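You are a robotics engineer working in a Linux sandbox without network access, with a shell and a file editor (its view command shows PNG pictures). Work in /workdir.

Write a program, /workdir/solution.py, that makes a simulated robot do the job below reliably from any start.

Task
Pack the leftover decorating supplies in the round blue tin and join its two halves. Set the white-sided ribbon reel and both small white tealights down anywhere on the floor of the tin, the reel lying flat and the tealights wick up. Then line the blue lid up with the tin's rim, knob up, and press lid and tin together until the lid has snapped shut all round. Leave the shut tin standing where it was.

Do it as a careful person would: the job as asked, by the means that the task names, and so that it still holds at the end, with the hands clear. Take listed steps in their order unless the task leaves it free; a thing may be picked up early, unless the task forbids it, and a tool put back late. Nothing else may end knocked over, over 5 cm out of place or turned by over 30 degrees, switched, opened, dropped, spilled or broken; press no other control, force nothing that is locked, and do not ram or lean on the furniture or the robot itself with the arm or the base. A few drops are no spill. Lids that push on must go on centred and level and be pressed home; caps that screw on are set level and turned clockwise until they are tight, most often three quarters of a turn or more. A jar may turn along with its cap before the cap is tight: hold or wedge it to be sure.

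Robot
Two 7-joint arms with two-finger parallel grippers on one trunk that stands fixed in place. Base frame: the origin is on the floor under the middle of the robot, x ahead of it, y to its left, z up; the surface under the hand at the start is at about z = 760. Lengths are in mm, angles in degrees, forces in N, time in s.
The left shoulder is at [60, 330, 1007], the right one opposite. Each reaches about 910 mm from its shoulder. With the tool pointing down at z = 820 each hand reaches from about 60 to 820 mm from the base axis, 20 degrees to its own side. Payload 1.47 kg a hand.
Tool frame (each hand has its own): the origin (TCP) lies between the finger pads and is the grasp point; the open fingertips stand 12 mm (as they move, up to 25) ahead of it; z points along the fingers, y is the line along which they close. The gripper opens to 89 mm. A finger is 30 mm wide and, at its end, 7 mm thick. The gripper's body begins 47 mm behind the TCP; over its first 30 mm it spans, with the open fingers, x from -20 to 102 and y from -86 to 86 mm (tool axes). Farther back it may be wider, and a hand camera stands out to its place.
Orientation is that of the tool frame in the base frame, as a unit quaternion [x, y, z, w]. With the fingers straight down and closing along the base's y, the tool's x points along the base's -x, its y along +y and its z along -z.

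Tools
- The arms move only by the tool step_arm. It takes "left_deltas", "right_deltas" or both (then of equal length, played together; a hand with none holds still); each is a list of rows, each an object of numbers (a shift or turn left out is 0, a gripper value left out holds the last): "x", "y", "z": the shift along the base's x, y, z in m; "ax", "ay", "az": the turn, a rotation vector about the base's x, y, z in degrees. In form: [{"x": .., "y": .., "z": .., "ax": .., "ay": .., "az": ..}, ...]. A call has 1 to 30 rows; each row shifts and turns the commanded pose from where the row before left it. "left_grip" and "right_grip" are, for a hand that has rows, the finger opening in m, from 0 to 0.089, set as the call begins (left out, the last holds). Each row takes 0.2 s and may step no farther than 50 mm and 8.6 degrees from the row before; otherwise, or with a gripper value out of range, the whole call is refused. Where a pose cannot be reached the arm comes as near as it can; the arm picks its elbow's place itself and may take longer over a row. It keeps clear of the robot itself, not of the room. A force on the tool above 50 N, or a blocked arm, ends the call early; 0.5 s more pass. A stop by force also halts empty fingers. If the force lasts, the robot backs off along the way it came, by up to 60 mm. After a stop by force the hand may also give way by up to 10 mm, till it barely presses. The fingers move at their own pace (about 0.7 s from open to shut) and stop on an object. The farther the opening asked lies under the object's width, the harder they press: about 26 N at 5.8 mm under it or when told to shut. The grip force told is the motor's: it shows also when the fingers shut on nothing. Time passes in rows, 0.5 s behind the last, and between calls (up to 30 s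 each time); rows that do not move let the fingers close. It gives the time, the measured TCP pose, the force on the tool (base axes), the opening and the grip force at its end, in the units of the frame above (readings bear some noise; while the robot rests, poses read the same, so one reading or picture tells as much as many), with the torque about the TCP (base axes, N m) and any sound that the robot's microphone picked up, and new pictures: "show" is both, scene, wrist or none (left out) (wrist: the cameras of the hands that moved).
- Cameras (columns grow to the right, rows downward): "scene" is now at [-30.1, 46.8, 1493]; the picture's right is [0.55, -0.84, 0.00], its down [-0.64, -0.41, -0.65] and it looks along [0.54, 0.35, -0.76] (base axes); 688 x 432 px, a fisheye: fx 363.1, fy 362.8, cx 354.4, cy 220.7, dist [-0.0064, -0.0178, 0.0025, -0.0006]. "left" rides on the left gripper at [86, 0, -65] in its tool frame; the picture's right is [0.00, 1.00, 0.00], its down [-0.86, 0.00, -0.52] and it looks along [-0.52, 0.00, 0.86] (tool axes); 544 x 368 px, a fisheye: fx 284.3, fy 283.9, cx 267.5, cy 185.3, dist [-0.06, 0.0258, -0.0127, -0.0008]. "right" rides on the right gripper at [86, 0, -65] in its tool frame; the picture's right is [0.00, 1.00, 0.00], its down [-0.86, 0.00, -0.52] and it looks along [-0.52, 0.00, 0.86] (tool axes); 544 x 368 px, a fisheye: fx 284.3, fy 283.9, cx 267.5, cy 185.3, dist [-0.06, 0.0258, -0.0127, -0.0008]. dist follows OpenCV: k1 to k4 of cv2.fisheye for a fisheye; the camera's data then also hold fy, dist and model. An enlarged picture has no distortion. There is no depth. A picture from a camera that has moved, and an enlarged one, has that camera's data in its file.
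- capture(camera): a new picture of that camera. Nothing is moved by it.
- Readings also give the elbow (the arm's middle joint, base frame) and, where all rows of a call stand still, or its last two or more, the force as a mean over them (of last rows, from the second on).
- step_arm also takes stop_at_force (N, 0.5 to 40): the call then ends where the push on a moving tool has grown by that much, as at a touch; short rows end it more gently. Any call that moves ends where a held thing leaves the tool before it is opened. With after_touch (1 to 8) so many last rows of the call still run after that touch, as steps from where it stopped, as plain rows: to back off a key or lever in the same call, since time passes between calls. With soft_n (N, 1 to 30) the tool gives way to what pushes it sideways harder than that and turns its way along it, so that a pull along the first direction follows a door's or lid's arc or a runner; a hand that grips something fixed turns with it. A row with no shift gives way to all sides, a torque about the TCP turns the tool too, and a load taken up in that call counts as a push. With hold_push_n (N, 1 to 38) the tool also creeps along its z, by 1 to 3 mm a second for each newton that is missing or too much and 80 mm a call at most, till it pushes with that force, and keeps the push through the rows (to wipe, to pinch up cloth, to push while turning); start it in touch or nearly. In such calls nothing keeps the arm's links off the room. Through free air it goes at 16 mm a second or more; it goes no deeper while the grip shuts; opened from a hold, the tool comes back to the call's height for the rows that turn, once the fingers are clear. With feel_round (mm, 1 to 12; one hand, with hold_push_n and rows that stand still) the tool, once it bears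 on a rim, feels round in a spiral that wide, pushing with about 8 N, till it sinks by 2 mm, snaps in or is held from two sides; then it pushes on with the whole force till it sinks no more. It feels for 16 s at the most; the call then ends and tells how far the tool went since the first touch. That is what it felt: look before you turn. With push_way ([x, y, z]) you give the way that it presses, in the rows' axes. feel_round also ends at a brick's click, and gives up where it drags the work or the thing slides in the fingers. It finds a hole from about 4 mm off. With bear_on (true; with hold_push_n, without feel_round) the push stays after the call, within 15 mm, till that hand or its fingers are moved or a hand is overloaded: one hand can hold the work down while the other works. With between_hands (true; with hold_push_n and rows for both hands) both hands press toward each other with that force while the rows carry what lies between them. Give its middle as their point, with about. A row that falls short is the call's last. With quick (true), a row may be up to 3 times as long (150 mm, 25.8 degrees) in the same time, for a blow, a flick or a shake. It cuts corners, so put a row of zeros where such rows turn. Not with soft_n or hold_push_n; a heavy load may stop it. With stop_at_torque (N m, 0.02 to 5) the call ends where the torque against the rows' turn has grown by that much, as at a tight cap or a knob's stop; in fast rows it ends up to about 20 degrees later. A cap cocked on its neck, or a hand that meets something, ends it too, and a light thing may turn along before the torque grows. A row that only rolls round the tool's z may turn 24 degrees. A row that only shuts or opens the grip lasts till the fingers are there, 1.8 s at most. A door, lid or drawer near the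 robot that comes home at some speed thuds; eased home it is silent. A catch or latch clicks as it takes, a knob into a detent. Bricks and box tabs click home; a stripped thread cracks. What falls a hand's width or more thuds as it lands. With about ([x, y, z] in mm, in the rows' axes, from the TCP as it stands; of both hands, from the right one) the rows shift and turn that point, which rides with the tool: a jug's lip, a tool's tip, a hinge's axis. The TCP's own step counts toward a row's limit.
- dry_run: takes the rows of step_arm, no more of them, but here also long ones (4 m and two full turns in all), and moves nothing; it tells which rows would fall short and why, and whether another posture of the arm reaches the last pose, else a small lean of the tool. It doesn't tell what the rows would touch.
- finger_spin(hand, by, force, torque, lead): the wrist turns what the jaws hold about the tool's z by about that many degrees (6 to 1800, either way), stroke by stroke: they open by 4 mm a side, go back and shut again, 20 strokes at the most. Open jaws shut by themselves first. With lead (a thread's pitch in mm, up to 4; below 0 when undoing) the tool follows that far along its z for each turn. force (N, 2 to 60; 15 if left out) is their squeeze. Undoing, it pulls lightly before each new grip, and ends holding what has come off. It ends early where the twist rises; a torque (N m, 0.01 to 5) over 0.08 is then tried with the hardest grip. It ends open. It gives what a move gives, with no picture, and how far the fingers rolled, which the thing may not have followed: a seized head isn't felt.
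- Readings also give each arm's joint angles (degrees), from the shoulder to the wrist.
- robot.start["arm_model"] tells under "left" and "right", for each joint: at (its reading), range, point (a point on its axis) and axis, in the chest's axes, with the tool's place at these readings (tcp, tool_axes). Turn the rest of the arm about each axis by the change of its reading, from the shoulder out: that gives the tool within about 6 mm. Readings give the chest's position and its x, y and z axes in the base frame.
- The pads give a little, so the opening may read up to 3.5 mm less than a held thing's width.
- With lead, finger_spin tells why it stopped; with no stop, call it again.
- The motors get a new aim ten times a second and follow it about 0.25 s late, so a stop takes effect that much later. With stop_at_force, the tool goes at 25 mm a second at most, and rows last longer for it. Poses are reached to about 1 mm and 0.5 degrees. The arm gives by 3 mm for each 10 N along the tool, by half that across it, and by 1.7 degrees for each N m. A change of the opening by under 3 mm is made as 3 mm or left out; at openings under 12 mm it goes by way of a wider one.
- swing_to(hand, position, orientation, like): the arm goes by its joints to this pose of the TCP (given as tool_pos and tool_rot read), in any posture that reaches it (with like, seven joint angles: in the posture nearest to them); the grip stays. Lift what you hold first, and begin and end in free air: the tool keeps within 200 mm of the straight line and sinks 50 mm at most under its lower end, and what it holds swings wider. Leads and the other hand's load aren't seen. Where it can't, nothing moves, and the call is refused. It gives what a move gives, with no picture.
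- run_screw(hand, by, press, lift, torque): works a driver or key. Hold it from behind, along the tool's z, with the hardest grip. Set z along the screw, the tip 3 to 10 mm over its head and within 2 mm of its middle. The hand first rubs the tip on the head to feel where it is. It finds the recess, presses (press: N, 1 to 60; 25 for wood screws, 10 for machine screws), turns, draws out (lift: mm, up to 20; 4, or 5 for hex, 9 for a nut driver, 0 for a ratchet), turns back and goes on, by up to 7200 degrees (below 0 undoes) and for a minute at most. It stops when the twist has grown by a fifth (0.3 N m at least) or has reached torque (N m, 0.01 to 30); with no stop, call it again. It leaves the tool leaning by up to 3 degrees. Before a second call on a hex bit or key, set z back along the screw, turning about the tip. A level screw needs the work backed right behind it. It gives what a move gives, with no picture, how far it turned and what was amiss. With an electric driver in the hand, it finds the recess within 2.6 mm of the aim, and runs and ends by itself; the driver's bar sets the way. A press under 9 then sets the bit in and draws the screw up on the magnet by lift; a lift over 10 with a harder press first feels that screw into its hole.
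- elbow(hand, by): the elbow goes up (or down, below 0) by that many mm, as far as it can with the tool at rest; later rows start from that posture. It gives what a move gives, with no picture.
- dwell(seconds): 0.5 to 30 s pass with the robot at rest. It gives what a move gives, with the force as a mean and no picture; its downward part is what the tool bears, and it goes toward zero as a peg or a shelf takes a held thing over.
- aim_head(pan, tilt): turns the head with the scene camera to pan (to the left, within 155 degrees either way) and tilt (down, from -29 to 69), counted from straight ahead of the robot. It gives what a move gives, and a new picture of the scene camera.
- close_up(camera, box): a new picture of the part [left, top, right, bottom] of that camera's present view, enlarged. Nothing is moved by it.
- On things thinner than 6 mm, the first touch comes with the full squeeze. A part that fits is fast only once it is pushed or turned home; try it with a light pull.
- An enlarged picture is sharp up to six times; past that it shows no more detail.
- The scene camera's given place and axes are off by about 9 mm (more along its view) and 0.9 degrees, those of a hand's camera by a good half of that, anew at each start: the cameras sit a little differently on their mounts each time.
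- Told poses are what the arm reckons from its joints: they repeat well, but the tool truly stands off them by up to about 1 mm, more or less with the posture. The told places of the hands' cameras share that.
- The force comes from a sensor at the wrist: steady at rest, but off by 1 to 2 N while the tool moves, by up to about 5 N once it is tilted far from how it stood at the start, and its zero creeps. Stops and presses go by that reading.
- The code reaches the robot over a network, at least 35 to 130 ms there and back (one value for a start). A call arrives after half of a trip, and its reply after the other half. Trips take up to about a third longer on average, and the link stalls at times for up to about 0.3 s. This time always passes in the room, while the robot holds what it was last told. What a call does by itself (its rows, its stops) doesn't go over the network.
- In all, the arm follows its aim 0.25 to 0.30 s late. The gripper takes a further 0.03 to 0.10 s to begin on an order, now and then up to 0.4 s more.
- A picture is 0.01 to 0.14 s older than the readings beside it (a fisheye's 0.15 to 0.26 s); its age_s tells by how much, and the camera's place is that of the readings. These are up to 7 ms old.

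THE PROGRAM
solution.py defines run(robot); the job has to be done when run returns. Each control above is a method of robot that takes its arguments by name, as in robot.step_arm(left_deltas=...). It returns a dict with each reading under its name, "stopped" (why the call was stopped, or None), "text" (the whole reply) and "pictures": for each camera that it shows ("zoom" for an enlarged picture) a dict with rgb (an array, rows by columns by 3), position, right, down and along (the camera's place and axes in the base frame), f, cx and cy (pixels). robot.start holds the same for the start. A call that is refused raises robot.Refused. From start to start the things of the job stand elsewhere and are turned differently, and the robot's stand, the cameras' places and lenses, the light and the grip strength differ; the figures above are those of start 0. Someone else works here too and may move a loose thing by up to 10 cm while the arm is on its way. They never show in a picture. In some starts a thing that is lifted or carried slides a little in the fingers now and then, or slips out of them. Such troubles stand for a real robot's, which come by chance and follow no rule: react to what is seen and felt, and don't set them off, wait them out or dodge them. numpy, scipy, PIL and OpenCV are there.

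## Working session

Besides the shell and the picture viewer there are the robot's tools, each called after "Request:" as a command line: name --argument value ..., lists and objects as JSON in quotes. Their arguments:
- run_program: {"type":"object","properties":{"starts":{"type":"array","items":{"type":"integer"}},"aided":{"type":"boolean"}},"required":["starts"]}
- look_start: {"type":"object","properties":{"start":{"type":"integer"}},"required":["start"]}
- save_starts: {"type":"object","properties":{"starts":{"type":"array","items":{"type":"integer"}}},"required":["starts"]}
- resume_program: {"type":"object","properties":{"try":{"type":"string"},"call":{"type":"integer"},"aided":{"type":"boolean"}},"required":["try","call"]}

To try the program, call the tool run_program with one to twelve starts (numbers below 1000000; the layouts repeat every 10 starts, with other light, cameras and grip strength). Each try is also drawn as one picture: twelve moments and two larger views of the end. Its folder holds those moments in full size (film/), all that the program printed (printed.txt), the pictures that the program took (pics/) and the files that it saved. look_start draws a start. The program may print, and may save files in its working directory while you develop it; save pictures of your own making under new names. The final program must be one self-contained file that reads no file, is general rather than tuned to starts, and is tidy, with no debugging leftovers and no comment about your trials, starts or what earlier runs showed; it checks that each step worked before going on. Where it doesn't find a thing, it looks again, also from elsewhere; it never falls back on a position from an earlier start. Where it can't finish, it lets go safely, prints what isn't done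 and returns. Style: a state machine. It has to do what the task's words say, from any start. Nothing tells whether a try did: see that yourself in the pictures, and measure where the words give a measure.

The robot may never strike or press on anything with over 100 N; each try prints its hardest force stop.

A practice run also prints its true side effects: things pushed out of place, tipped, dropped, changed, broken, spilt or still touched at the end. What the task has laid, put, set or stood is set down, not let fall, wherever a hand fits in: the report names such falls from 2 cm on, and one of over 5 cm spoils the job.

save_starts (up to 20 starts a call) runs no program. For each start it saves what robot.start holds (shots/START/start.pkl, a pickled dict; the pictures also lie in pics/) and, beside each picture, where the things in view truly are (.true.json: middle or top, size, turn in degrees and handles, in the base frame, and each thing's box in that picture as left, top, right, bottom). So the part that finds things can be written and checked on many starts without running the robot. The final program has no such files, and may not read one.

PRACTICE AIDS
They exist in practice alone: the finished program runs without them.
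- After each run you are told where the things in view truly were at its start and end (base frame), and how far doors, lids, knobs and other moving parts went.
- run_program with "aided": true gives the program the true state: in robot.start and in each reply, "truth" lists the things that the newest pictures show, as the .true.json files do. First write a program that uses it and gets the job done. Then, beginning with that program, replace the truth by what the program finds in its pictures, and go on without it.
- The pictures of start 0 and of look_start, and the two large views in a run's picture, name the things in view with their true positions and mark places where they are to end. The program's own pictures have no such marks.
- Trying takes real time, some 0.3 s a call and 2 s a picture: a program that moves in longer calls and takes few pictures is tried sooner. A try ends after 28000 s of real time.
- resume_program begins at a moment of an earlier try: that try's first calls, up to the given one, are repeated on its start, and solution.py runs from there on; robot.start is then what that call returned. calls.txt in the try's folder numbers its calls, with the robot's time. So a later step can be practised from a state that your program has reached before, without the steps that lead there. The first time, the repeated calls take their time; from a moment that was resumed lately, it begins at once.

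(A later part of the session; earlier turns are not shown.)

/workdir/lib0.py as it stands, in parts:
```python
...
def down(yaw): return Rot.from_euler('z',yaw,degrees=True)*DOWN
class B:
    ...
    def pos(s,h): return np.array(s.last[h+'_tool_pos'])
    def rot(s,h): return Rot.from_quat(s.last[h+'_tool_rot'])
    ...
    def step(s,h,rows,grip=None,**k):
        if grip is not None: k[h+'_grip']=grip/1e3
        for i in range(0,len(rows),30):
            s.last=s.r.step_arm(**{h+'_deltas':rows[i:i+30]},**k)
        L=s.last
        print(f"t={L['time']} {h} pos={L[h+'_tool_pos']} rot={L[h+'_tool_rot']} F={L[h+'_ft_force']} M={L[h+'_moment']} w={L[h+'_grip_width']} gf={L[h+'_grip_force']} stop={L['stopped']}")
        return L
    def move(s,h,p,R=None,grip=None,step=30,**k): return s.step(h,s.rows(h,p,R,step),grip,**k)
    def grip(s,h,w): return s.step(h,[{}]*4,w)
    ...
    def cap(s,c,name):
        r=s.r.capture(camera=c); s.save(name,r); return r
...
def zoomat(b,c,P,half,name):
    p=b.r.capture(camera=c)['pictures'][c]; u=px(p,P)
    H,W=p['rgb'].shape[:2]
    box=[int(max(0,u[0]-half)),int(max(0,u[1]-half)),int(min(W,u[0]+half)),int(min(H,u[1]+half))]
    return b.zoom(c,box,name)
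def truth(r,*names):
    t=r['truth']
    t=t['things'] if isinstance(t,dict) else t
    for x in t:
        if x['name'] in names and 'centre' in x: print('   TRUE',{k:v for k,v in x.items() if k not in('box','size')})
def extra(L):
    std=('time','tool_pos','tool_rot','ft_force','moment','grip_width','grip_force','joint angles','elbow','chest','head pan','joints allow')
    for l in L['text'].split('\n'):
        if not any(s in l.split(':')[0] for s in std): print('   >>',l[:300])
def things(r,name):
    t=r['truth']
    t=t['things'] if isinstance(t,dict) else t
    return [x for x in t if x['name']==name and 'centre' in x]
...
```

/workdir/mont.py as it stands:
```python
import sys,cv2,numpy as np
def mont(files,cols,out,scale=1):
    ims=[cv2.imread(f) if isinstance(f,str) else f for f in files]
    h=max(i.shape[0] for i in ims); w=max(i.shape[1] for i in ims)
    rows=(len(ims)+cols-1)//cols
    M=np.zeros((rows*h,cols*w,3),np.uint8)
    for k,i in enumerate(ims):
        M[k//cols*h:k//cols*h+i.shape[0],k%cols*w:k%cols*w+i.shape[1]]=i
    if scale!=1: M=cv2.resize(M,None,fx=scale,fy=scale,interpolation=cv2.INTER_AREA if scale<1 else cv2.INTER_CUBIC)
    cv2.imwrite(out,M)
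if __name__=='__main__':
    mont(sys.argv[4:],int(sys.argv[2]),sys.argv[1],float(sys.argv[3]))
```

```bash
cd /workdir; R=runs/006_start0; cat $R/printed.txt | sed "s/rot=\[[^]]*\] //; s/M=\[[^]]*\] //; s/'name': //; s/stop=None//" | cut -c1-150 | grep -v "w=88"; python3 mont.py v/a.png 3 0.8 $R/k0_w76_zoom.png $R/k0_w69_zoom.png $R/k0_w60_zoom.png $R/k0_up_zoom.png $R/k3_up_zoom.png $R/k3_open_zoom.png
```

```text
===== 765 [76, 72, 69, 66, 63, 60]
t=7.1 left pos=[361.8, 429.5, 781.2] F=[-0.4, 0.3, 1.5] w=75.7 gf=1.4 
t=8.3 left pos=[361.8, 429.5, 781.2] F=[-0.5, 0.1, 1.6] w=75.7 gf=1.8 
   TRUE {'ribbon reel', 'centre': [362.0, 429.0, 771.0], 'yaw': 93.0, 'tilt': 0, 'foot_top_z': [760.0, 782.0]}
t=9.9 left pos=[361.8, 429.5, 781.0] F=[0.1, 0.3, 0.3] w=72.5 gf=6.1 stop=stopped in row 4 (left hand): the held thing left the tool; the commanded po
t=10.9 left pos=[361.6, 429.4, 781.2] F=[0.2, -0.2, 0.7] w=73.7 gf=4.5 stop=stopped in row 3 (left hand): the held thing left the tool; the commanded 
   TRUE {'ribbon reel', 'centre': [362.0, 430.0, 771.0], 'yaw': 92.0, 'tilt': 0, 'foot_top_z': [760.0, 782.0]}
t=12.7 left pos=[361.7, 429.3, 780.9] F=[0.1, 0.4, -0.1] w=71.3 gf=9.4 stop=stopped in row 4 (left hand): the held thing left the tool; the commanded 
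t=13.8 left pos=[361.7, 429.3, 781.2] F=[-0.4, 0.1, 0.4] w=71.3 gf=7.3 stop=stopped in row 3 (left hand): the held thing left the tool; the commanded 
   TRUE {'ribbon reel', 'centre': [362.0, 430.0, 771.0], 'yaw': 90.0, 'tilt': 0, 'foot_top_z': [760.0, 782.0]}
t=16.0 left pos=[361.6, 429.4, 781.9] F=[-0.1, 0.3, 0.2] w=64.1 gf=18.7 
t=17.8 left pos=[361.5, 429.3, 780.7] F=[0.0, 0.2, -0.2] w=69.3 gf=3.2 
   TRUE {'ribbon reel', 'centre': [362.0, 430.0, 771.0], 'yaw': 90.0, 'tilt': 0, 'foot_top_z': [760.0, 782.0]}
t=19.3 left pos=[361.5, 429.2, 781.2] F=[0.3, 0.2, -0.1] w=64.7 gf=6.0 
t=20.6 left pos=[361.6, 429.2, 781.2] F=[0.4, 0.3, -0.2] w=64.7 gf=6.6 
   TRUE {'ribbon reel', 'centre': [362.0, 430.0, 771.0], 'yaw': 90.0, 'tilt': 0, 'foot_top_z': [760.0, 782.0]}
t=22.4 left pos=[361.9, 429.3, 781.4] F=[-0.2, 0.3, 2.2] w=62.9 gf=9.0 
t=23.6 left pos=[361.9, 429.3, 781.4] F=[-0.5, 0.2, 2.2] w=62.9 gf=8.5 
   TRUE {'ribbon reel', 'centre': [363.0, 430.0, 771.0], 'yaw': 90.0, 'tilt': 0, 'foot_top_z': [760.0, 782.0]}
t=25.0 left pos=[361.3, 429.3, 796.7] F=[-0.1, 0.2, -0.4] w=62.3 gf=8.2 
   TRUE {'ribbon reel', 'centre': [362.0, 430.0, 786.0], 'yaw': 90.0, 'tilt': 0, 'foot_top_z': [775.0, 797.0]}
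t=26.1 left pos=[422.0, 428.8, 796.0] F=[0.0, -0.3, -0.2] w=62.3 gf=8.3 
t=27.2 left pos=[361.7, 429.4, 796.1] F=[0.2, 0.0, -0.4] w=62.3 gf=7.9 
   TRUE {'ribbon reel', 'centre': [362.0, 430.0, 786.0], 'yaw': 90.0, 'tilt': 0, 'foot_top_z': [775.0, 797.0]}
t=29.3 left pos=[361.4, 429.3, 781.6] F=[0.1, -0.1, 0.4] w=62.3 gf=8.4 stop=stopped in row 6 (left hand): the force on the tool changed by as much as 
   TRUE {'ribbon reel', 'centre': [362.0, 430.0, 771.0], 'yaw': 90.0, 'tilt': 0, 'foot_top_z': [760.0, 782.0]}
===== 765 [62]
t=38.2 left pos=[362.5, 430.5, 781.7] F=[-0.5, -0.2, 2.8] w=64.1 gf=6.8 
t=39.4 left pos=[362.5, 430.5, 781.7] F=[-0.4, 0.2, 2.8] w=64.1 gf=7.2 
t=40.7 left pos=[362.4, 430.4, 796.2] F=[0.1, 0.0, -0.2] w=63.5 gf=7.5 
   TRUE {'ribbon reel', 'centre': [362.0, 431.0, 785.0], 'yaw': 90.0, 'tilt': 0, 'foot_top_z': [774.0, 796.0]}
t=41.9 left pos=[422.3, 429.7, 795.5] F=[0.5, 0.1, -0.3] w=63.5 gf=6.9 
t=42.9 left pos=[361.5, 429.7, 795.4] F=[-0.1, 0.1, -0.3] w=63.5 gf=8.0 
   TRUE {'ribbon reel', 'centre': [362.0, 430.0, 785.0], 'yaw': 90.0, 'tilt': 0, 'foot_top_z': [774.0, 796.0]}
t=45.0 left pos=[362.1, 429.8, 781.6] F=[0.3, 0.8, 0.1] w=64.1 gf=7.5 stop=stopped in row 6 (left hand): the force on the tool changed by as much as w
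   TRUE {'ribbon reel', 'centre': [362.0, 430.0, 771.0], 'yaw': 90.0, 'tilt': 0, 'foot_top_z': [760.0, 782.0]}
===== 770 [62]
t=54.0 left pos=[362.4, 430.0, 786.8] F=[-2.1, -0.1, 6.3] w=64.4 gf=8.2 
t=55.2 left pos=[362.4, 430.0, 786.8] F=[-2.0, 0.0, 6.2] w=64.4 gf=8.9 
t=56.5 left pos=[361.8, 430.3, 800.5] F=[0.0, 0.3, -0.2] w=63.5 gf=7.1 
   TRUE {'ribbon reel', 'centre': [362.0, 430.0, 785.0], 'yaw': 90.0, 'tilt': 0, 'foot_top_z': [774.0, 796.0]}
t=58.5 left pos=[421.9, 430.3, 800.8] F=[0.0, 0.2, -0.4] w=63.5 gf=7.3 
t=59.7 left pos=[361.8, 430.5, 800.6] F=[0.0, 0.2, -0.4] w=63.5 gf=6.8 
   TRUE {'ribbon reel', 'centre': [362.0, 430.0, 785.0], 'yaw': 90.0, 'tilt': 0, 'foot_top_z': [774.0, 796.0]}
t=61.8 left pos=[361.9, 430.2, 786.8] F=[-0.3, 0.6, 0.7] w=63.5 gf=7.4 stop=stopped in row 6 (left hand): the force on the tool changed by as much as 
   TRUE {'ribbon reel', 'centre': [362.0, 430.0, 771.0], 'yaw': 90.0, 'tilt': 0, 'foot_top_z': [760.0, 782.0]}
===== 765 [0]
t=71.3 left pos=[362.6, 429.9, 782.5] F=[-2.5, -0.3, 8.1] w=56.8 gf=23.6 
t=72.5 left pos=[362.6, 429.9, 782.7] F=[-2.7, -0.1, 7.7] w=56.3 gf=22.3 
t=73.8 left pos=[362.3, 429.7, 795.7] F=[-0.1, 0.0, -0.5] w=56.0 gf=21.5 
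   TRUE {'ribbon reel', 'centre': [362.0, 430.0, 784.0], 'yaw': 90.0, 'tilt': 0, 'foot_top_z': [773.0, 795.0]}
t=75.0 left pos=[422.8, 429.2, 795.4] F=[0.4, 0.2, -0.4] w=56.0 gf=21.7 
t=76.0 left pos=[362.6, 429.1, 795.6] F=[0.4, 0.2, -0.2] w=56.0 gf=21.8 
   TRUE {'ribbon reel', 'centre': [363.0, 429.0, 784.0], 'yaw': 90.0, 'tilt': 0, 'foot_top_z': [773.0, 795.0]}
t=78.1 left pos=[362.3, 429.2, 782.7] F=[0.4, 0.2, 0.1] w=56.0 gf=21.8 stop=stopped in row 6 (left hand): the force on the tool changed by as much as 
   TRUE {'ribbon reel', 'centre': [362.0, 429.0, 771.0], 'yaw': 90.0, 'tilt': 0, 'foot_top_z': [760.0, 782.0]}
```

View /workdir/v/a.png

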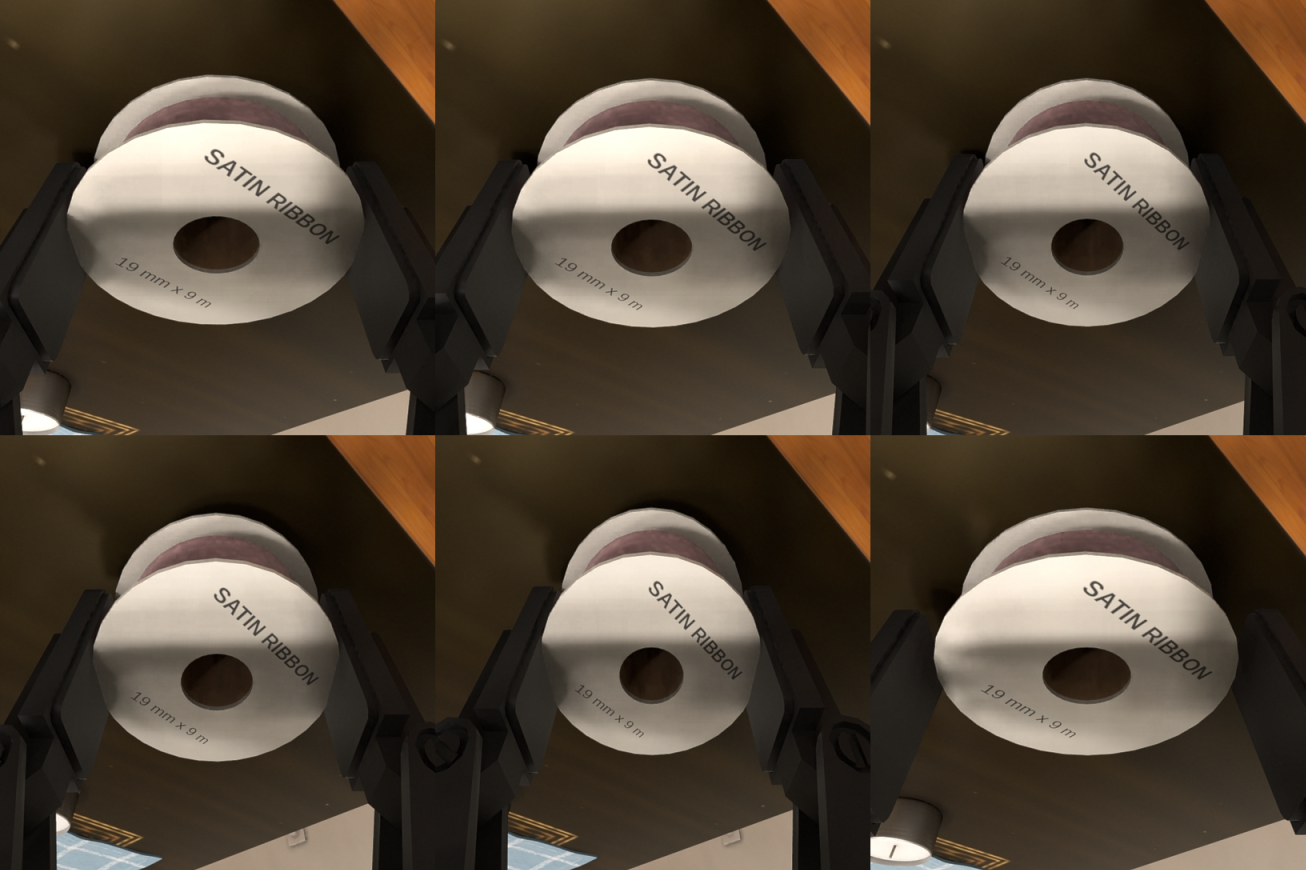

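```bash
cd /workdir; cat lib0.py > solution.py; cat >> solution.py <<'E'
def run(robot):
    b=B(robot); h='right'
    lid=np.array(things(robot.start,'lid')[0]['centre'][:2]); tin=np.array(things(robot.start,'craft tin')[0]['centre'][:2])
    b.move('left',[400,400,950],down(30))
    b.last=robot.aim_head(pan=0,tilt=55)
    R=down(0)
    b.move(h,[*lid,880],R,grip=45); b.move(h,[*lid,830],R)
    b.move(h,[*lid,806],R,step=6)
    b.grip(h,0)
    b.move(h,[*lid,880],R,step=20)
    b.move(h,[*tin,880],R)
    for off in ([8,0],[5,0],[0,4],[-3,0],[0,-2]):
        print('== off',off)
        tin=np.array(things(b.cap(h,'x'),'craft tin')[0]['centre'][:2])
        b.move(h,[*(tin+off),864],R,step=5)
        extra(b.move(h,[*(tin+off),845],R,step=1,stop_at_force=3))
        truth(b.cap(h,'x'),'lid','craft tin')
        b.move(h,[*(tin+off),868],R,step=5)
    tin=np.array(things(b.cap(h,'x'),'craft tin')[0]['centre'][:2])
    b.move(h,[*tin,864],R,step=5)
    extra(b.move(h,[*tin,838],R,step=1,stop_at_force=3))
    truth(b.cap(h,'x'),'lid','craft tin')
    zoomat(b,'scene',[*tin,800],55,'z0')
    for f in (5,10,15,20,25,30,36):
        print('== push',f)
        extra(b.step(h,[{}]*8,hold_push_n=f))
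        truth(b.cap(h,'x'),'lid','craft tin')
    zoomat(b,'scene',[*tin,800],55,'z1')
    for i in range(5):
        extra(b.step(h,[dict(z=.002),{},{},{}]))
    truth(b.cap(h,'x'),'lid','craft tin')
    extra(b.step(h,[dict(z=-.001)]*15,stop_at_force=3))
    b.grip(h,45)
    b.move(h,[*tin,870],R)
    b.grip(h,0)
    for a in (0,90,180,270):
        p=tin+72*np.array([np.cos(np.radians(a)),np.sin(np.radians(a))])
        print('== rim',a)
        b.move(h,[*p,870],R); b.move(h,[*p,846],R,step=8)
        extra(b.move(h,[*p,830],R,step=1,stop_at_force=3))
        extra(b.step(h,[{}]*10,hold_push_n=30))
        truth(b.cap(h,'x'),'lid','craft tin')
        b.move(h,[*p,870],R)
    b.move(h,[400,-250,930],down(0))
    zoomat(b,'scene',[*tin,800],55,'z2')
E
```

```text
(no output)
```

Request:
run_program --starts '[0]' --aided true

```text
start 0: the program ran to its end; ended at 126 s after 92 calls; force stops 0; side effects: none; picture: runs/007_start0/film.png
truly, at the start (base frame, mm): ribbon reel middle [361.0, 430.0, 771.0], turned 94.0 degrees; craft tin top [495.0, 60.0, 764.0], turned -82.0 degrees; tealight middle [534.0, 462.0, 768.0], turned -170.0 degrees; tealight middle [598.0, -88.0, 768.0], turned -87.0 degrees; craft tin middle [495.0, 60.0, 785.0], turned -82.0 degrees; lid middle [460.0, -140.0, 777.0], turned -90.0 degrees; table tripod middle [664.0, -116.0, 827.0], turned 8.0 degrees; tripod leg middle [621.0, -59.0, 786.0], turned to -0.0 degrees (shut 0.0, open 62.0); tripod leg middle [637.0, -182.0, 786.0], turned to -0.0 degrees (shut 0.0, open 62.0); tripod leg middle [736.0, -106.0, 786.0], turned to -0.0 degrees (shut 0.0, open 62.0)
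truly, at the end (base frame, mm): ribbon reel middle [361.0, 430.0, 771.0], turned 94.0 degrees; craft tin top [497.0, 61.0, 764.0], turned -82.0 degrees; tealight middle [534.0, 462.0, 768.0], turned -170.0 degrees; tealight middle [598.0, -88.0, 768.0], turned -87.0 degrees; craft tin middle [497.0, 61.0, 785.0], turned -82.0 degrees; tripod leg middle [637.0, -182.0, 786.0], turned to -0.0 degrees (shut 0.0, open 62.0); table tripod middle [664.0, -116.0, 827.0], turned 8.0 degrees; tripod leg middle [621.0, -59.0, 786.0], turned to -0.0 degrees (shut 0.0, open 62.0); polishing cloth middle [678.0, 483.0, 761.0], its own corners [[571.0, 580.0, 761.0], [579.0, 383.0, 761.0], [778.0, 390.0, 761.0], [770.0, 587.0, 761.0]], 100% lying open; lid middle [497.0, 61.0, 813.0], turned -90.0 degrees; tripod leg middle [736.0, -106.0, 786.0], turned to -0.0 degrees (shut 0.0, open 62.0); rhinestone pack middle [767.0, -430.0, 762.0], turned -101.0 degrees; border sticker pack middle [681.0, -559.0, 765.0], turned -126.0 degrees
truly, parts that move: tripod leg turns from 0 (shut) to 62 (open) degrees: -0 at the start, -0 to -0 on the way, -0 at the end; tripod leg turns from 0 (shut) to 62 (open) degrees: -0 at the start, -0 to -0 on the way, -0 at the end; tripod leg turns from 0 (shut) to 62 (open) degrees: -0 at the start, -0 to -0 on the way, -0 at the end
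=[-0.01, -0.01, 0.01] w=0.0 gf=20.1 stop=stopped in row 11 (right hand): the force on the tool changed by as much as was asked; the commanded pose now lies on the row's line, as far along as the tool got
   >> stopped in row 11 (right hand): the force on the tool changed by as much as was asked; the commanded pose now lies on the row's line, as far along as the tool got
t=112.5 right pos=[422.8, 61.8, 836.6] rot=[0.003, 1.0, 0.002, 0.01] F=[-11.0, -8.4, 29.9] M=[-0.16, -0.24, -0.15] w=0.0 gf=20.4 stop=None
   >> left_mean force: [0.01, 0.11, -0.08]
   >> right_mean force: [-9.74, -8.21, 25.07]
   TRUE {'name': 'craft tin', 'centre': [496.0, 61.0, 785.0], 'yaw': -82.0, 'tilt': 0, 'foot_top_z': [760.0, 810.0]}
   TRUE {'name': 'lid', 'centre': [496.0, 61.0, 813.0], 'yaw': -92.0, 'tilt': 0, 'foot_top_z': [796.0, 830.0], 'handles': [[496.0, 61.0, 825.0]]}
t=113.8 right pos=[421.8, 56.4, 852.1] rot=[-0.002, 1.0, -0.004, -0.007] F=[0.0, 0.1, 0.0] M=[0.01, -0.02, 0.0] w=0.0 gf=18.4 stop=None
== rim 270
t=115.2 right pos=[493.6, -13.0, 870.7] rot=[-0.001, 1.0, 0.001, -0.003] F=[0.0, 0.0, -0.4] M=[0.0, -0.01, 0.0] w=0.0 gf=18.2 stop=None
t=116.7 right pos=[494.1, -13.0, 845.2] rot=[0.003, 1.0, 0.0, 0.002] F=[0.1, 0.0, 0.3] M=[0.01, 0.0, 0.02] w=0.0 gf=18.8 stop=None
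t=119.8 right pos=[494.2, -13.2, 836.4] rot=[-0.001, 1.0, 0.0, 0.002] F=[-0.1, -0.2, 0.7] M=[0.03, -0.03, 0.01] w=0.0 gf=18.5 stop=stopped in row 13 (right hand): the force on the tool changed by as much as was asked; the commanded pose now lies on the row's line, as far along as the tool got
   >> stopped in row 13 (right hand): the force on the tool changed by as much as was asked; the commanded pose now lies on the row's line, as far along as the tool got
t=122.5 right pos=[497.4, -12.7, 835.7] rot=[-0.001, 1.0, 0.004, 0.008] F=[-7.5, -7.3, 28.8] M=[-0.08, 0.1, 0.07] w=0.0 gf=20.2 stop=None
   >> left_mean force: [-0.08, 0.35, 0.13]
   >> right_mean force: [-8.68, -7.09, 25.14]
   TRUE {'name': 'craft tin', 'centre': [497.0, 61.0, 785.0], 'yaw': -82.0, 'tilt': 0, 'foot_top_z': [760.0, 810.0]}
   TRUE {'name': 'lid', 'centre': [497.0, 61.0, 813.0], 'yaw': -90.0, 'tilt': 0, 'foot_top_z': [796.0, 830.0], 'handles': [[497.0, 61.0, 825.0]]}
t=123.6 right pos=[490.2, -13.8, 852.0] rot=[-0.001, 1.0, -0.004, -0.007] F=[-0.1, -0.1, 0.0] M=[0.02, -0.01, 0.0] w=0.0 gf=18.7 stop=None
t=126.2 right pos=[400.2, -249.6, 930.3] rot=[0.001, 1.0, 0.0, 0.0] F=[0.2, 0.1, -0.1] M=[0.0, 0.01, 0.0] w=0.0 gf=18.6 stop=None
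```

```bash
cd /workdir; R=runs/007_start0; cat $R/printed.txt | grep -v "left_mean\|>> stopped" | sed "s/rot=\[[^]]*\] //; s/'name': //; s/stop=None//; s/, 'handles.*//; s/stop=stopped in row/ROW/; s/(right hand).*//; s/ w=.*gf=[0-9.]*//; s/right pos=//;s/'//g" | cut -c1-150 | grep -v "F=\[-\?0\.[0-9], -\?0\.[0-9], -\?[01]\.[0-9]\] M=[^R]*$"
```

```text
== off [8, 0]
t=19.4 [502.0, 60.1, 850.7] F=[0.5, -0.1, 0.1] M=[0.1, 0.07, -0.02] ROW 18 
   TRUE {craft tin, centre: [495.0, 60.0, 785.0], yaw: -82.0, tilt: 0, foot_top_z: [760.0, 810.0]}
   TRUE {lid, centre: [501.0, 60.0, 822.0], yaw: -90.0, tilt: 7, foot_top_z: [794.0, 849.0]
== off [5, 0]
t=26.1 [500.4, 60.0, 850.0] F=[0.2, -0.3, 0.0] M=[0.05, 0.03, -0.01] ROW 17 
   TRUE {craft tin, centre: [495.0, 60.0, 785.0], yaw: -82.0, tilt: 0, foot_top_z: [760.0, 810.0]}
   TRUE {lid, centre: [499.0, 60.0, 821.0], yaw: -90.0, tilt: 7, foot_top_z: [795.0, 848.0]
== off [0, 4]
t=31.6 [495.2, 64.4, 855.9] F=[0.5, 0.0, 0.2] M=[-0.04, -0.01, 0.0] ROW 11 
   TRUE {craft tin, centre: [495.0, 60.0, 785.0], yaw: -82.0, tilt: 0, foot_top_z: [760.0, 810.0]}
   TRUE {lid, centre: [496.0, 64.0, 827.0], yaw: -90.0, tilt: 0, foot_top_z: [810.0, 844.0]
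== off [-3, 0]
t=39.0 [492.9, 60.0, 846.1] F=[1.1, 0.0, 0.4] M=[0.03, 0.01, -0.01] ROW 19 
   TRUE {craft tin, centre: [495.0, 60.0, 785.0], yaw: -82.0, tilt: 0, foot_top_z: [760.0, 810.0]}
   TRUE {lid, centre: [494.0, 60.0, 817.0], yaw: -90.0, tilt: 3, foot_top_z: [796.0, 838.0]
== off [0, -2]
t=45.5 [493.6, 58.2, 849.5] F=[0.1, 1.2, -1.4] M=[0.0, 0.0, -0.01] ROW 16 
   TRUE {craft tin, centre: [494.0, 59.0, 785.0], yaw: -82.0, tilt: 0, foot_top_z: [760.0, 810.0]}
   TRUE {lid, centre: [494.0, 58.0, 821.0], yaw: -90.0, tilt: 0, foot_top_z: [803.0, 838.0]
t=53.7 [494.1, 58.8, 843.1] F=[-0.1, -0.2, 0.4] M=[-0.07, 0.02, 0.01] ROW 24 
   TRUE {craft tin, centre: [494.0, 59.0, 785.0], yaw: -82.0, tilt: 0, foot_top_z: [760.0, 810.0]}
   TRUE {lid, centre: [494.0, 59.0, 814.0], yaw: -90.0, tilt: 0, foot_top_z: [797.0, 831.0]
== push 5
t=56.2 [494.3, 58.9, 842.9] F=[-1.2, -1.2, 3.7] M=[-0.09, 0.05, 0.0] 
   >> right_mean force: [-1.07, -0.98, 3.37]
   TRUE {craft tin, centre: [494.0, 59.0, 785.0], yaw: -82.0, tilt: 0, foot_top_z: [760.0, 810.0]}
   TRUE {lid, centre: [494.0, 59.0, 814.0], yaw: -90.0, tilt: 0, foot_top_z: [797.0, 831.0]
== push 10
t=58.6 [493.9, 59.1, 841.9] F=[-4.2, -3.8, 10.0] M=[-0.17, 0.08, 0.01] 
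   >> right_mean force: [-3.57, -3.19, 8.24]
   >> heard: snap
   TRUE {craft tin, centre: [494.0, 59.0, 785.0], yaw: -82.0, tilt: 0, foot_top_z: [760.0, 810.0]}
   TRUE {lid, centre: [494.0, 59.0, 813.0], yaw: -90.0, tilt: 0, foot_top_z: [796.0, 830.0]
== push 15
t=61.0 [494.0, 59.2, 841.8] F=[-6.4, -5.8, 14.8] M=[-0.16, 0.11, 0.01] 
   >> right_mean force: [-5.94, -5.47, 13.55]
   TRUE {craft tin, centre: [494.0, 59.0, 785.0], yaw: -82.0, tilt: 0, foot_top_z: [760.0, 810.0]}
   TRUE {lid, centre: [494.0, 59.0, 813.0], yaw: -90.0, tilt: 0, foot_top_z: [796.0, 830.0]
== push 20
t=63.3 [494.6, 59.3, 840.0] F=[-6.7, -7.2, 18.6] M=[-0.13, 0.07, 0.0] 
   >> right_mean force: [-6.72, -6.88, 17.34]
   TRUE {craft tin, centre: [495.0, 59.0, 785.0], yaw: -82.0, tilt: 0, foot_top_z: [760.0, 810.0]}
   TRUE {lid, centre: [495.0, 59.0, 813.0], yaw: -90.0, tilt: 0, foot_top_z: [796.0, 830.0]
== push 25
t=65.7 [494.9, 59.6, 839.8] F=[-8.6, -8.9, 23.5] M=[-0.2, 0.17, -0.06] 
   >> right_mean force: [-8.74, -8.95, 23.44]
   TRUE {craft tin, centre: [495.0, 59.0, 785.0], yaw: -82.0, tilt: 0, foot_top_z: [760.0, 810.0]}
   TRUE {lid, centre: [495.0, 59.0, 813.0], yaw: -90.0, tilt: 0, foot_top_z: [796.0, 830.0]
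== push 30
t=68.0 [495.6, 59.8, 839.8] F=[-10.7, -10.0, 29.6] M=[-0.24, 0.23, -0.04] 
   >> right_mean force: [-10.34, -9.7, 28.33]
   TRUE {craft tin, centre: [495.0, 60.0, 785.0], yaw: -82.0, tilt: 0, foot_top_z: [760.0, 810.0]}
   TRUE {lid, centre: [495.0, 60.0, 813.0], yaw: -90.0, tilt: 0, foot_top_z: [796.0, 830.0]
== push 36
t=70.4 [495.9, 60.1, 839.7] F=[-10.8, -11.3, 33.8] M=[-0.29, 0.31, -0.02] 
   >> right_mean force: [-11.19, -11.32, 34.0]
   TRUE {craft tin, centre: [495.0, 60.0, 785.0], yaw: -82.0, tilt: 0, foot_top_z: [760.0, 810.0]}
   TRUE {lid, centre: [495.0, 60.0, 813.0], yaw: -90.0, tilt: 0, foot_top_z: [796.0, 830.0]
t=72.1 [496.0, 60.3, 839.7] F=[-9.5, -9.9, 30.9] M=[-0.22, 0.24, 0.0] 
   >> right_mean force: [-9.56, -9.88, 30.54]
t=73.6 [495.8, 60.5, 839.6] F=[-8.1, -8.7, 27.7] M=[-0.18, 0.21, 0.01] 
   >> right_mean force: [-8.41, -8.86, 27.99]
t=75.1 [495.9, 60.6, 839.6] F=[-6.9, -7.4, 24.5] M=[-0.14, 0.16, 0.0] 
   >> right_mean force: [-7.06, -7.59, 24.81]
t=76.5 [496.0, 60.7, 839.6] F=[-5.5, -6.0, 21.2] M=[-0.12, 0.14, 0.0] 
   >> right_mean force: [-5.63, -6.2, 21.46]
t=78.0 [496.1, 60.8, 839.6] F=[-4.1, -4.8, 17.9] M=[-0.08, 0.1, 0.01] 
   >> right_mean force: [-4.29, -4.91, 18.25]
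   TRUE {craft tin, centre: [496.0, 61.0, 785.0], yaw: -82.0, tilt: 0, foot_top_z: [760.0, 810.0]}
   TRUE {lid, centre: [496.0, 61.0, 813.0], yaw: -90.0, tilt: 0, foot_top_z: [796.0, 830.0]
t=79.4 [496.1, 60.8, 839.6] F=[0.5, 0.6, 0.3] M=[-0.06, 0.01, 0.01] ROW 4 
== rim 0
t=90.1 [566.6, 58.8, 837.8] F=[0.4, 0.3, 0.7] M=[-0.02, 0.0, 0.0] ROW 13 
t=92.8 [568.8, 61.1, 837.0] F=[-8.9, -6.6, 30.4] M=[-0.16, 0.63, 0.12] 
   >> right_mean force: [-7.13, -5.62, 24.24]
   TRUE {craft tin, centre: [496.0, 61.0, 785.0], yaw: -82.0, tilt: 0, foot_top_z: [760.0, 810.0]}
   TRUE {lid, centre: [496.0, 61.0, 813.0], yaw: -89.0, tilt: 0, foot_top_z: [796.0, 830.0]
== rim 90
t=100.2 [494.4, 131.5, 836.7] F=[0.1, 0.0, 1.1] M=[0.02, -0.03, 0.0] ROW 13 
t=102.9 [497.9, 134.2, 835.8] F=[-5.7, -7.6, 29.2] M=[-0.2, 0.14, -0.04] 
   >> right_mean force: [-5.82, -6.72, 24.05]
   TRUE {craft tin, centre: [496.0, 61.0, 785.0], yaw: -82.0, tilt: 0, foot_top_z: [760.0, 810.0]}
   TRUE {lid, centre: [496.0, 61.0, 813.0], yaw: -90.0, tilt: 0, foot_top_z: [796.0, 830.0]
== rim 180
t=109.8 [422.4, 58.9, 837.6] F=[0.1, 0.1, 0.4] M=[-0.01, -0.01, 0.01] ROW 11 
t=112.5 [422.8, 61.8, 836.6] F=[-11.0, -8.4, 29.9] M=[-0.16, -0.24, -0.15] 
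   >> right_mean force: [-9.74, -8.21, 25.07]
   TRUE {craft tin, centre: [496.0, 61.0, 785.0], yaw: -82.0, tilt: 0, foot_top_z: [760.0, 810.0]}
   TRUE {lid, centre: [496.0, 61.0, 813.0], yaw: -92.0, tilt: 0, foot_top_z: [796.0, 830.0]
== rim 270
t=119.8 [494.2, -13.2, 836.4] F=[-0.1, -0.2, 0.7] M=[0.03, -0.03, 0.01] ROW 13 
t=122.5 [497.4, -12.7, 835.7] F=[-7.5, -7.3, 28.8] M=[-0.08, 0.1, 0.07] 
   >> right_mean force: [-8.68, -7.09, 25.14]
   TRUE {craft tin, centre: [497.0, 61.0, 785.0], yaw: -82.0, tilt: 0, foot_top_z: [760.0, 810.0]}
   TRUE {lid, centre: [497.0, 61.0, 813.0], yaw: -90.0, tilt: 0, foot_top_z: [796.0, 830.0]
```

```bash
cd /workdir; cat lib0.py > solution.py; cat >> solution.py <<'E'
SH={'left':np.array([60,330.]),'right':np.array([60,-330.])}; SG={'left':1,'right':-1}
def az(h,p): d=np.array(p[:2])-SH[h]; return np.degrees(np.arctan2(d[1],d[0]))
def run(robot):
    b=B(robot); yawnow={'left':0,'right':0}; data=[]
    T={}
    for c in ('ribbon reel','craft tin','lid','tealight'):
        T[c]=[np.array(t['centre'][:2]) for t in things(robot.start,c)]
    def go(h,p,yaw):
        p0=b.pos(h); y0=yawnow[h]; n=int(max(1,np.ceil(np.linalg.norm(np.array(p)-p0)/35),np.ceil(abs(yaw-y0)/8)))
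        rows=[]; R=b.rot(h)
        for i in range(1,n+1):
            R1=down(y0+(yaw-y0)*i/n); rv=(R1*R.inv()).as_rotvec(degrees=True); R=R1; d=(np.array(p)-p0)/n/1e3
            rows.append(dict(x=d[0],y=d[1],z=d[2],ax=rv[0],ay=rv[1],az=rv[2]))
        b.step(h,rows+[{}]*2); yawnow[h]=yaw
        print('    want',np.round(p),round(yaw),b.last[h+'_joint angles'])
    def shot(h,tag):
        r=robot.capture(camera=h); data.append(dict(tag=tag,hand=h,pic=r['pictures'][h],truth=r['truth'],pos=b.pos(h),rot=b.last[h+'_tool_rot'],w=b.last[h+'_grip_width']))
    park={'left':[330,420,1000],'right':[330,-420,1000]}
    tin=T['craft tin'][0]
    go('right',park['right'],-35)
    for h in ('left','right'):
        a=az(h,tin)
        for rel,z in ((20,1000),(20,870),(65,940),(110,870),(155,1000),(200,870)):
            go(h,[*tin,z],a+SG[h]*rel); shot(h,'cal')
        go(h,[*tin,950],a+SG[h]*20)
        for t in T['tealight']:
            if (t[1]>0)==(h=='left'):
                a=az(h,t); u=np.array([np.cos(np.radians(a)),np.sin(np.radians(a))]); v=np.array([-u[1],u[0]])
                c=SH[h]+u*min(np.linalg.norm(t-SH[h])+20,670)
                for f,l in ((0,0),(-40,45),(-80,0),(-40,-45)):
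                    go(h,[*(c+f*u+l*v),930],a+SG[h]*20); shot(h,'scan%d_%d'%tuple(t))
        if h=='right':
            l=T['lid'][0]; a=az(h,l)
            go(h,[*l,940],a-20); shot(h,'lid')
            go(h,[*l,850],a-20); shot(h,'lid')
            go(h,[*l,940],a-20)
            go(h,[*tin,940],az(h,tin)-20)
            go(h,[*tin,844],az(h,tin)-20); shot(h,'tinlow')
            go(h,[*tin,940],az(h,tin)-20)
        else:
            l=T['ribbon reel'][0]; a=az(h,l)
            go(h,[*l,940],a+20); shot(h,'reel')
            go(h,[*l,850],a+20); shot(h,'reel')
            go(h,[*l,940],a+20)
        go(h,park[h],35*SG[h])
    r=robot.dry_run(left_deltas=[dict(x=.7)]); print({k:v for k,v in r.items() if k!='truth'})
    r=robot.dry_run(left_deltas=[dict(x=.07)]); print({k:v for k,v in r.items() if k!='truth'})
    pickle.dump(data,open('data.pkl','wb'))
E
```

```text
(no output)
```

Request:
run_program --starts '[0,1,2,3,4,5,6,7,8,9]' --aided true

```text
start 0: the program ran to its end; ended at 82 s after 61 calls; force stops 0; side effects: none; picture: runs/008_start0/film.png
truly, at the start (base frame, mm): ribbon reel middle [361.0, 430.0, 771.0], turned 94.0 degrees; craft tin top [495.0, 60.0, 764.0], turned -82.0 degrees; tealight middle [534.0, 462.0, 768.0], turned -170.0 degrees; tealight middle [598.0, -88.0, 768.0], turned -87.0 degrees; craft tin middle [495.0, 60.0, 785.0], turned -82.0 degrees; lid middle [460.0, -140.0, 777.0], turned -90.0 degrees; table tripod middle [664.0, -116.0, 827.0], turned 8.0 degrees; tripod leg middle [621.0, -59.0, 786.0], turned to -0.0 degrees (shut 0.0, open 62.0); tripod leg middle [637.0, -182.0, 786.0], turned to -0.0 degrees (shut 0.0, open 62.0); tripod leg middle [736.0, -106.0, 786.0], turned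 to -0.0 degrees (shut 0.0, open 62.0)
truly, at the end (base frame, mm): ribbon reel middle [361.0, 430.0, 771.0], turned 94.0 degrees; craft tin top [495.0, 60.0, 764.0], turned -82.0 degrees; tealight middle [534.0, 462.0, 768.0], turned -170.0 degrees; tealight middle [598.0, -88.0, 768.0], turned -87.0 degrees; craft tin middle [495.0, 60.0, 785.0], turned -82.0 degrees; lid middle [460.0, -140.0, 777.0], turned -90.0 degrees; polishing cloth middle [678.0, 483.0, 761.0], its own corners [[571.0, 580.0, 761.0], [579.0, 383.0, 761.0], [778.0, 390.0, 761.0], [770.0, 587.0, 761.0]], 100% lying open; tripod leg middle [637.0, -182.0, 786.0], turned to -0.0 degrees (shut 0.0, open 62.0); border sticker pack middle [681.0, -559.0, 765.0], turned -126.0 degrees
truly, parts that move: tripod leg turns from 0 (shut) to 62 (open) degrees: -0 at the start, -0 to -0 on the way, -0 at the end; tripod leg turns from 0 (shut) to 62 (open) degrees: -0 at the start, -0 to -0 on the way, -0 at the end; tripod leg turns from 0 (shut) to 62 (open) degrees: -0 at the start, -0 to -0 on the way, -0 at the end; tripod leg turns from 0 (shut) to 62 (open) degrees: -0 at the start, -0 to -0 on the way, -0 at the end
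, 0.0, -0.3] M=[0.0, -0.03, 0.0] w=88.7 gf=0.1 stop=None
    want [561. -55. 930.] 4 [38.9, 21.4, -11.9, 95.5, 4.6, 63.4, -158.1]
t=64.7 right pos=[542.9, -112.4, 929.5] rot=[-0.038, 0.999, 0.0, -0.003] F=[0.2, 0.2, -0.1] M=[-0.02, 0.02, 0.0] w=88.7 gf=0.2 stop=None
    want [ 543. -113.  930.] 4 [36.0, 13.8, -12.9, 106.2, 3.6, 60.7, -162.6]
t=66.2 right pos=[598.4, -137.1, 929.8] rot=[-0.038, 0.999, 0.002, 0.0] F=[-0.1, 0.1, -0.1] M=[-0.02, -0.02, 0.0] w=88.7 gf=0.0 stop=None
    want [ 598. -137.  930.] 4 [34.0, 22.0, -17.0, 95.5, 7.3, 63.5, -169.4]
t=68.2 right pos=[459.7, -140.1, 940.5] rot=[-0.046, 0.999, -0.002, 0.004] F=[-0.1, 0.0, -0.3] M=[0.01, -0.03, 0.0] w=88.7 gf=0.1 stop=None
    want [ 460. -140.  940.] 5 [39.7, -3.7, -13.8, 125.6, -1.5, 57.7, -158.6]
t=69.9 right pos=[460.4, -140.2, 850.0] rot=[-0.046, 0.999, 0.0, -0.002] F=[0.0, 0.0, -0.1] M=[0.0, 0.0, 0.0] w=88.7 gf=0.1 stop=None
    want [ 460. -140.  850.] 5 [38.7, 5.1, -13.4, 132.0, 1.8, 43.4, -161.3]
t=71.7 right pos=[459.7, -139.9, 940.4] rot=[-0.046, 0.999, 0.0, -0.002] F=[-0.3, 0.0, -0.2] M=[-0.01, -0.05, 0.0] w=88.7 gf=0.1 stop=None
    want [ 460. -140.  940.] 5 [38.2, -3.3, -12.6, 125.1, -0.7, 58.4, -159.2]
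t=73.9 right pos=[495.1, 60.6, 939.8] rot=[-0.193, 0.981, 0.0, 0.003] F=[-0.1, 0.1, 0.0] M=[-0.01, -0.03, -0.01] w=88.7 gf=0.0 stop=None
    want [495.  60. 940.] 22 [47.7, 23.2, -6.9, 91.1, 2.9, 65.5, -162.3]
t=75.6 right pos=[495.3, 59.4, 843.8] rot=[-0.189, 0.982, -0.001, -0.002] F=[-0.1, 0.2, -0.2] M=[-0.03, -0.03, -0.01] w=88.7 gf=0.1 stop=None
    want [495.  60. 844.] 22 [46.2, 29.5, -5.2, 97.9, 3.2, 53.0, -162.0]
t=77.3 right pos=[495.4, 59.8, 940.2] rot=[-0.189, 0.982, 0.0, 0.001] F=[-0.3, 0.2, -0.3] M=[-0.02, -0.05, 0.0] w=88.7 gf=0.0 stop=None
    want [495.  60. 940.] 22 [47.4, 23.3, -6.7, 90.9, 2.9, 65.9, -161.8]
t=81.3 right pos=[329.8, -420.1, 999.7] rot=[0.301, 0.954, 0.003, 0.001] F=[-0.3, 0.2, 0.0] M=[-0.02, -0.05, -0.01] w=88.7 gf=0.1 stop=None
    want [ 330 -420 1000] -35 [17.2, -44.6, -27.5, 144.2, -19.1, 77.4, -143.9]
{'stopped': None, 'text': 'left hand would fall short: row 1 (row 1: the arm is stretched; short by 297.0 mm and 0.0 degrees; no clear posture reaches the last pose from here)', 'left hand would fall short': 'row 1 (row 1: the arm is stretched; short by 297.0 mm and 0.0 degrees; no clear posture reaches the last pose from here)', 'pictures': {}}
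{'stopped': None, 'text': 'every row is in reach', 'every row is in reach': '', 'pictures': {}}

start 1: the program crashed; ended at 10 s after 8 calls; force stops 0; side effects: none; picture: runs/008_start1/film.png
truly, at the start (base frame, mm): ribbon reel middle [332.0, 281.0, 771.0], turned -90.0 degrees; craft tin top [456.0, 97.0, 764.0], turned 1.0 degrees; tealight middle [516.0, 331.0, 768.0], turned -102.0 degrees; tealight middle [585.0, -82.0, 768.0], turned 106.0 degrees; craft tin middle [456.0, 97.0, 785.0], turned 1.0 degrees; lid middle [460.0, -140.0, 777.0], turned -90.0 degrees; table tripod middle [664.0, -116.0, 827.0], turned 8.0 degrees; tripod leg middle [621.0, -59.0, 786.0], turned to -0.0 degrees (shut 0.0, open 62.0); tripod leg middle [637.0, -182.0, 786.0], turned to -0.0 degrees (shut 0.0, open 62.0); tripod leg middle [736.0, -106.0, 786.0], turned to -0.0 degrees (shut 0.0, open 62.0); polishing cloth middle [678.0, 483.0, 761.0], its own corners [[571.0, 580.0, 761.0], [579.0, 382.0, 761.0], [778.0, 390.0, 761.0], [770.0, 587.0, 761.0]], 100% lying open; tall vase middle [794.0, 97.0, 873.0], turned -90.0 degrees
truly, at the end (base frame, mm): ribbon reel middle [332.0, 281.0, 771.0], turned -90.0 degrees; craft tin top [456.0, 97.0, 764.0], turned 1.0 degrees; tealight middle [516.0, 331.0, 768.0], turned -102.0 degrees; tealight middle [585.0, -82.0, 768.0], turned 106.0 degrees; craft tin middle [456.0, 97.0, 785.0], turned 1.0 degrees; tripod leg middle [621.0, -59.0, 786.0], turned to -0.0 degrees (shut 0.0, open 62.0); lid middle [460.0, -140.0, 777.0], turned -90.0 degrees; table tripod middle [664.0, -116.0, 827.0], turned 8.0 degrees; tall vase middle [794.0, 97.0, 873.0], turned -90.0 degrees; tripod leg middle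 [637.0, -182.0, 786.0], turned to -0.0 degrees (shut 0.0, open 62.0); tripod leg middle [736.0, -106.0, 786.0], turned to -0.0 degrees (shut 0.0, open 62.0); medium vase middle [829.0, 188.0, 856.0], turned -90.0 degrees; border sticker pack middle [681.0, -559.0, 765.0], turned -126.0 degrees
truly, parts that move: tripod leg turns from 0 (shut) to 62 (open) degrees: -0 at the start, -0 to -0 on the way, -0 at the end; tripod leg turns from 0 (shut) to 62 (open) degrees: -0 at the start, -0 to -0 on the way, -0 at the end; tripod leg turns from 0 (shut) to 62 (open) degrees: -0 at the start, -0 to -0 on the way, -0 at the end; tripod leg turns from 0 (shut) to 62 (open) degrees: -0 at the start, -0 to -0 on the way, -0 at the end
t=3.0 right pos=[329.9, -419.9, 999.9] rot=[0.298, 0.955, 0.0, 0.001] F=[-0.1, -0.1, 0.1] M=[0.0, -0.02, 0.01] w=88.8 gf=0.0 stop=None
    want [ 330 -420 1000] -35 [15.3, -43.9, -25.9, 144.4, -18.1, 77.0, -145.2]
t=5.8 left pos=[456.1, 97.8, 1000.2] rot=[0.091, 0.996, 0.0, -0.001] F=[0.0, -0.1, 0.1] M=[0.02, 0.0, 0.0] w=88.8 gf=0.0 stop=None
    want [ 456.   97. 1000.] -10 [-61.9, -30.9, 77.8, 113.1, 31.1, 76.4, 175.5]
t=7.7 left pos=[456.3, 97.2, 869.7] rot=[0.091, 0.996, 0.001, 0.002] F=[0.2, -0.1, 0.4] M=[0.02, 0.03, 0.0] w=88.8 gf=0.0 stop=None
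    want [456.  97. 870.] -10 [-71.4, -45.0, 91.8, 123.9, 50.8, 65.4, 163.8]
t=9.3 left pos=[455.4, 96.8, 912.7] rot=[-0.15, 0.989, -0.001, 0.001] F=[-0.2, 0.0, 0.1] M=[0.0, -0.03, -0.01] w=88.8 gf=0.1 stop=None
    want [456.  97. 940.] 35 [-88.2, -104.4, 57.7, 117.3, 89.1, 124.9, 175.6]
Traceback (most recent call last):
  File "solution.py", line 77, in run
    go(h,[*tin,z],a+SG[h]*rel); shot(h,'cal')
    ~~^^^^^^^^^^^^^^^^^^^^^^^^
  File "solution.py", line 67, in go
    b.step(h,rows+[{}]*2); yawnow[h]=yaw
    ~~~~~~^^^^^^^^^^^^^^^
  File "solution.py", line 17, in step
    s.last=s.r.step_arm(**{h+'_deltas':rows[i:i+30]},**k)
           ~~~~~~~~~~~~^^^^^^^^^^^^^^^^^^^^^^^^^^^^^^^^^^
Refused: row 1 steps farther than a row can; nothing moved

start 2: the program ran to its end; ended at 79 s after 61 calls; force stops 0; side effects: none; picture: runs/008_start2/film.png
truly, at the start (base frame, mm): ribbon reel middle [539.0, 423.0, 771.0], turned -90.0 degrees; craft tin top [494.0, 95.0, 764.0], turned -111.0 degrees; tealight middle [456.0, 243.0, 768.0], turned 81.0 degrees; tealight middle [649.0, -117.0, 768.0], turned -101.0 degrees; craft tin middle [494.0, 95.0, 785.0], turned -111.0 degrees; lid middle [510.0, -140.0, 777.0], turned -90.0 degrees; tripod leg middle [671.0, -59.0, 786.0], turned to -0.0 degrees (shut 0.0, open 62.0); table tripod middle [714.0, -116.0, 827.0], turned 8.0 degrees; tripod leg middle [687.0, -182.0, 786.0], turned to -0.0 degrees (shut 0.0, open 62.0)
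truly, at the end (base frame, mm): ribbon reel middle [539.0, 423.0, 771.0], turned -90.0 degrees; craft tin top [494.0, 95.0, 764.0], turned -111.0 degrees; tealight middle [456.0, 243.0, 768.0], turned 81.0 degrees; tealight middle [649.0, -117.0, 768.0], turned -101.0 degrees; craft tin middle [494.0, 95.0, 785.0], turned -111.0 degrees; lid middle [510.0, -140.0, 777.0], turned -90.0 degrees
truly, parts that move: tripod leg turns from 0 (shut) to 62 (open) degrees: -0 at the start, -0 to -0 on the way, -0 at the end; tripod leg turns from 0 (shut) to 62 (open) degrees: -0 at the start, -0 to -0 on the way, -0 at the end; tripod leg turns from 0 (shut) to 62 (open) degrees: -0 at the start, -0 to -0 on the way, -0 at the end; tripod leg turns from 0 (shut) to 62 (open) degrees: -0 at the start, -0 to -0 on the way, -0 at the end
03, 1.0, 0.003, 0.003] F=[-0.3, -0.1, 0.2] M=[0.03, -0.05, 0.0] w=88.8 gf=0.1 stop=None
    want [615. -81. 930.] 0 [35.5, 29.0, -14.9, 85.0, 7.9, 66.8, -160.4]
t=62.5 right pos=[593.1, -137.4, 929.6] rot=[0.003, 1.0, -0.003, 0.0] F=[-0.2, 0.1, 0.3] M=[0.0, -0.04, 0.0] w=88.8 gf=0.1 stop=None
    want [ 593. -137.  930.] 0 [33.6, 21.0, -15.9, 96.7, 5.9, 63.3, -163.7]
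t=63.9 right pos=[645.8, -165.3, 930.2] rot=[-0.002, 1.0, 0.001, -0.002] F=[-0.1, 0.0, 0.4] M=[0.01, -0.02, 0.0] w=88.8 gf=0.0 stop=None
    want [ 645. -166.  930.] 0 [27.5, 29.6, -15.5, 83.9, 8.4, 67.8, -169.5]
t=65.8 right pos=[509.6, -140.2, 939.7] rot=[-0.024, 1.0, -0.002, -0.001] F=[0.0, -0.3, 0.4] M=[0.07, 0.0, 0.02] w=88.8 gf=0.0 stop=None
    want [ 510. -140.  940.] 3 [37.8, 5.3, -15.3, 115.5, 1.4, 59.6, -160.9]
t=67.4 right pos=[510.3, -140.3, 850.4] rot=[-0.024, 1.0, 0.003, 0.0] F=[-0.1, 0.1, 0.2] M=[0.0, -0.01, 0.0] w=88.8 gf=0.0 stop=None
    want [ 510. -140.  850.] 3 [36.2, 12.6, -13.8, 122.3, 4.6, 45.4, -163.2]
t=69.0 right pos=[509.8, -140.1, 940.0] rot=[-0.028, 1.0, -0.001, 0.002] F=[0.3, -0.2, 0.2] M=[0.03, 0.05, 0.0] w=88.8 gf=0.1 stop=None
    want [ 510. -140.  940.] 3 [36.0, 5.1, -13.4, 115.7, 1.1, 59.2, -161.1]
t=71.4 right pos=[493.6, 95.2, 939.7] rot=[-0.207, 0.978, -0.003, 0.001] F=[0.1, 0.1, 0.3] M=[0.0, 0.01, 0.01] w=88.8 gf=0.0 stop=None
    want [494.  95. 940.] 24 [48.1, 28.3, -4.7, 83.3, 2.1, 68.6, -160.7]
t=73.0 right pos=[493.8, 94.7, 843.7] rot=[-0.211, 0.977, 0.002, 0.0] F=[-0.2, -0.1, 0.6] M=[0.02, -0.03, 0.0] w=88.8 gf=0.1 stop=None
    want [494.  95. 844.] 24 [48.8, 33.6, -5.5, 91.3, 3.9, 55.3, -162.4]
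t=74.6 right pos=[494.2, 95.3, 940.8] rot=[-0.216, 0.976, 0.002, 0.0] F=[0.0, -0.2, 0.1] M=[0.04, 0.0, 0.0] w=88.8 gf=0.1 stop=None
    want [494.  95. 940.] 24 [47.6, 28.2, -4.3, 83.3, 2.4, 68.5, -161.9]
t=78.8 right pos=[329.2, -420.0, 999.6] rot=[0.304, 0.953, -0.001, -0.001] F=[0.1, 0.2, 0.2] M=[-0.01, 0.02, 0.0] w=88.8 gf=0.1 stop=None
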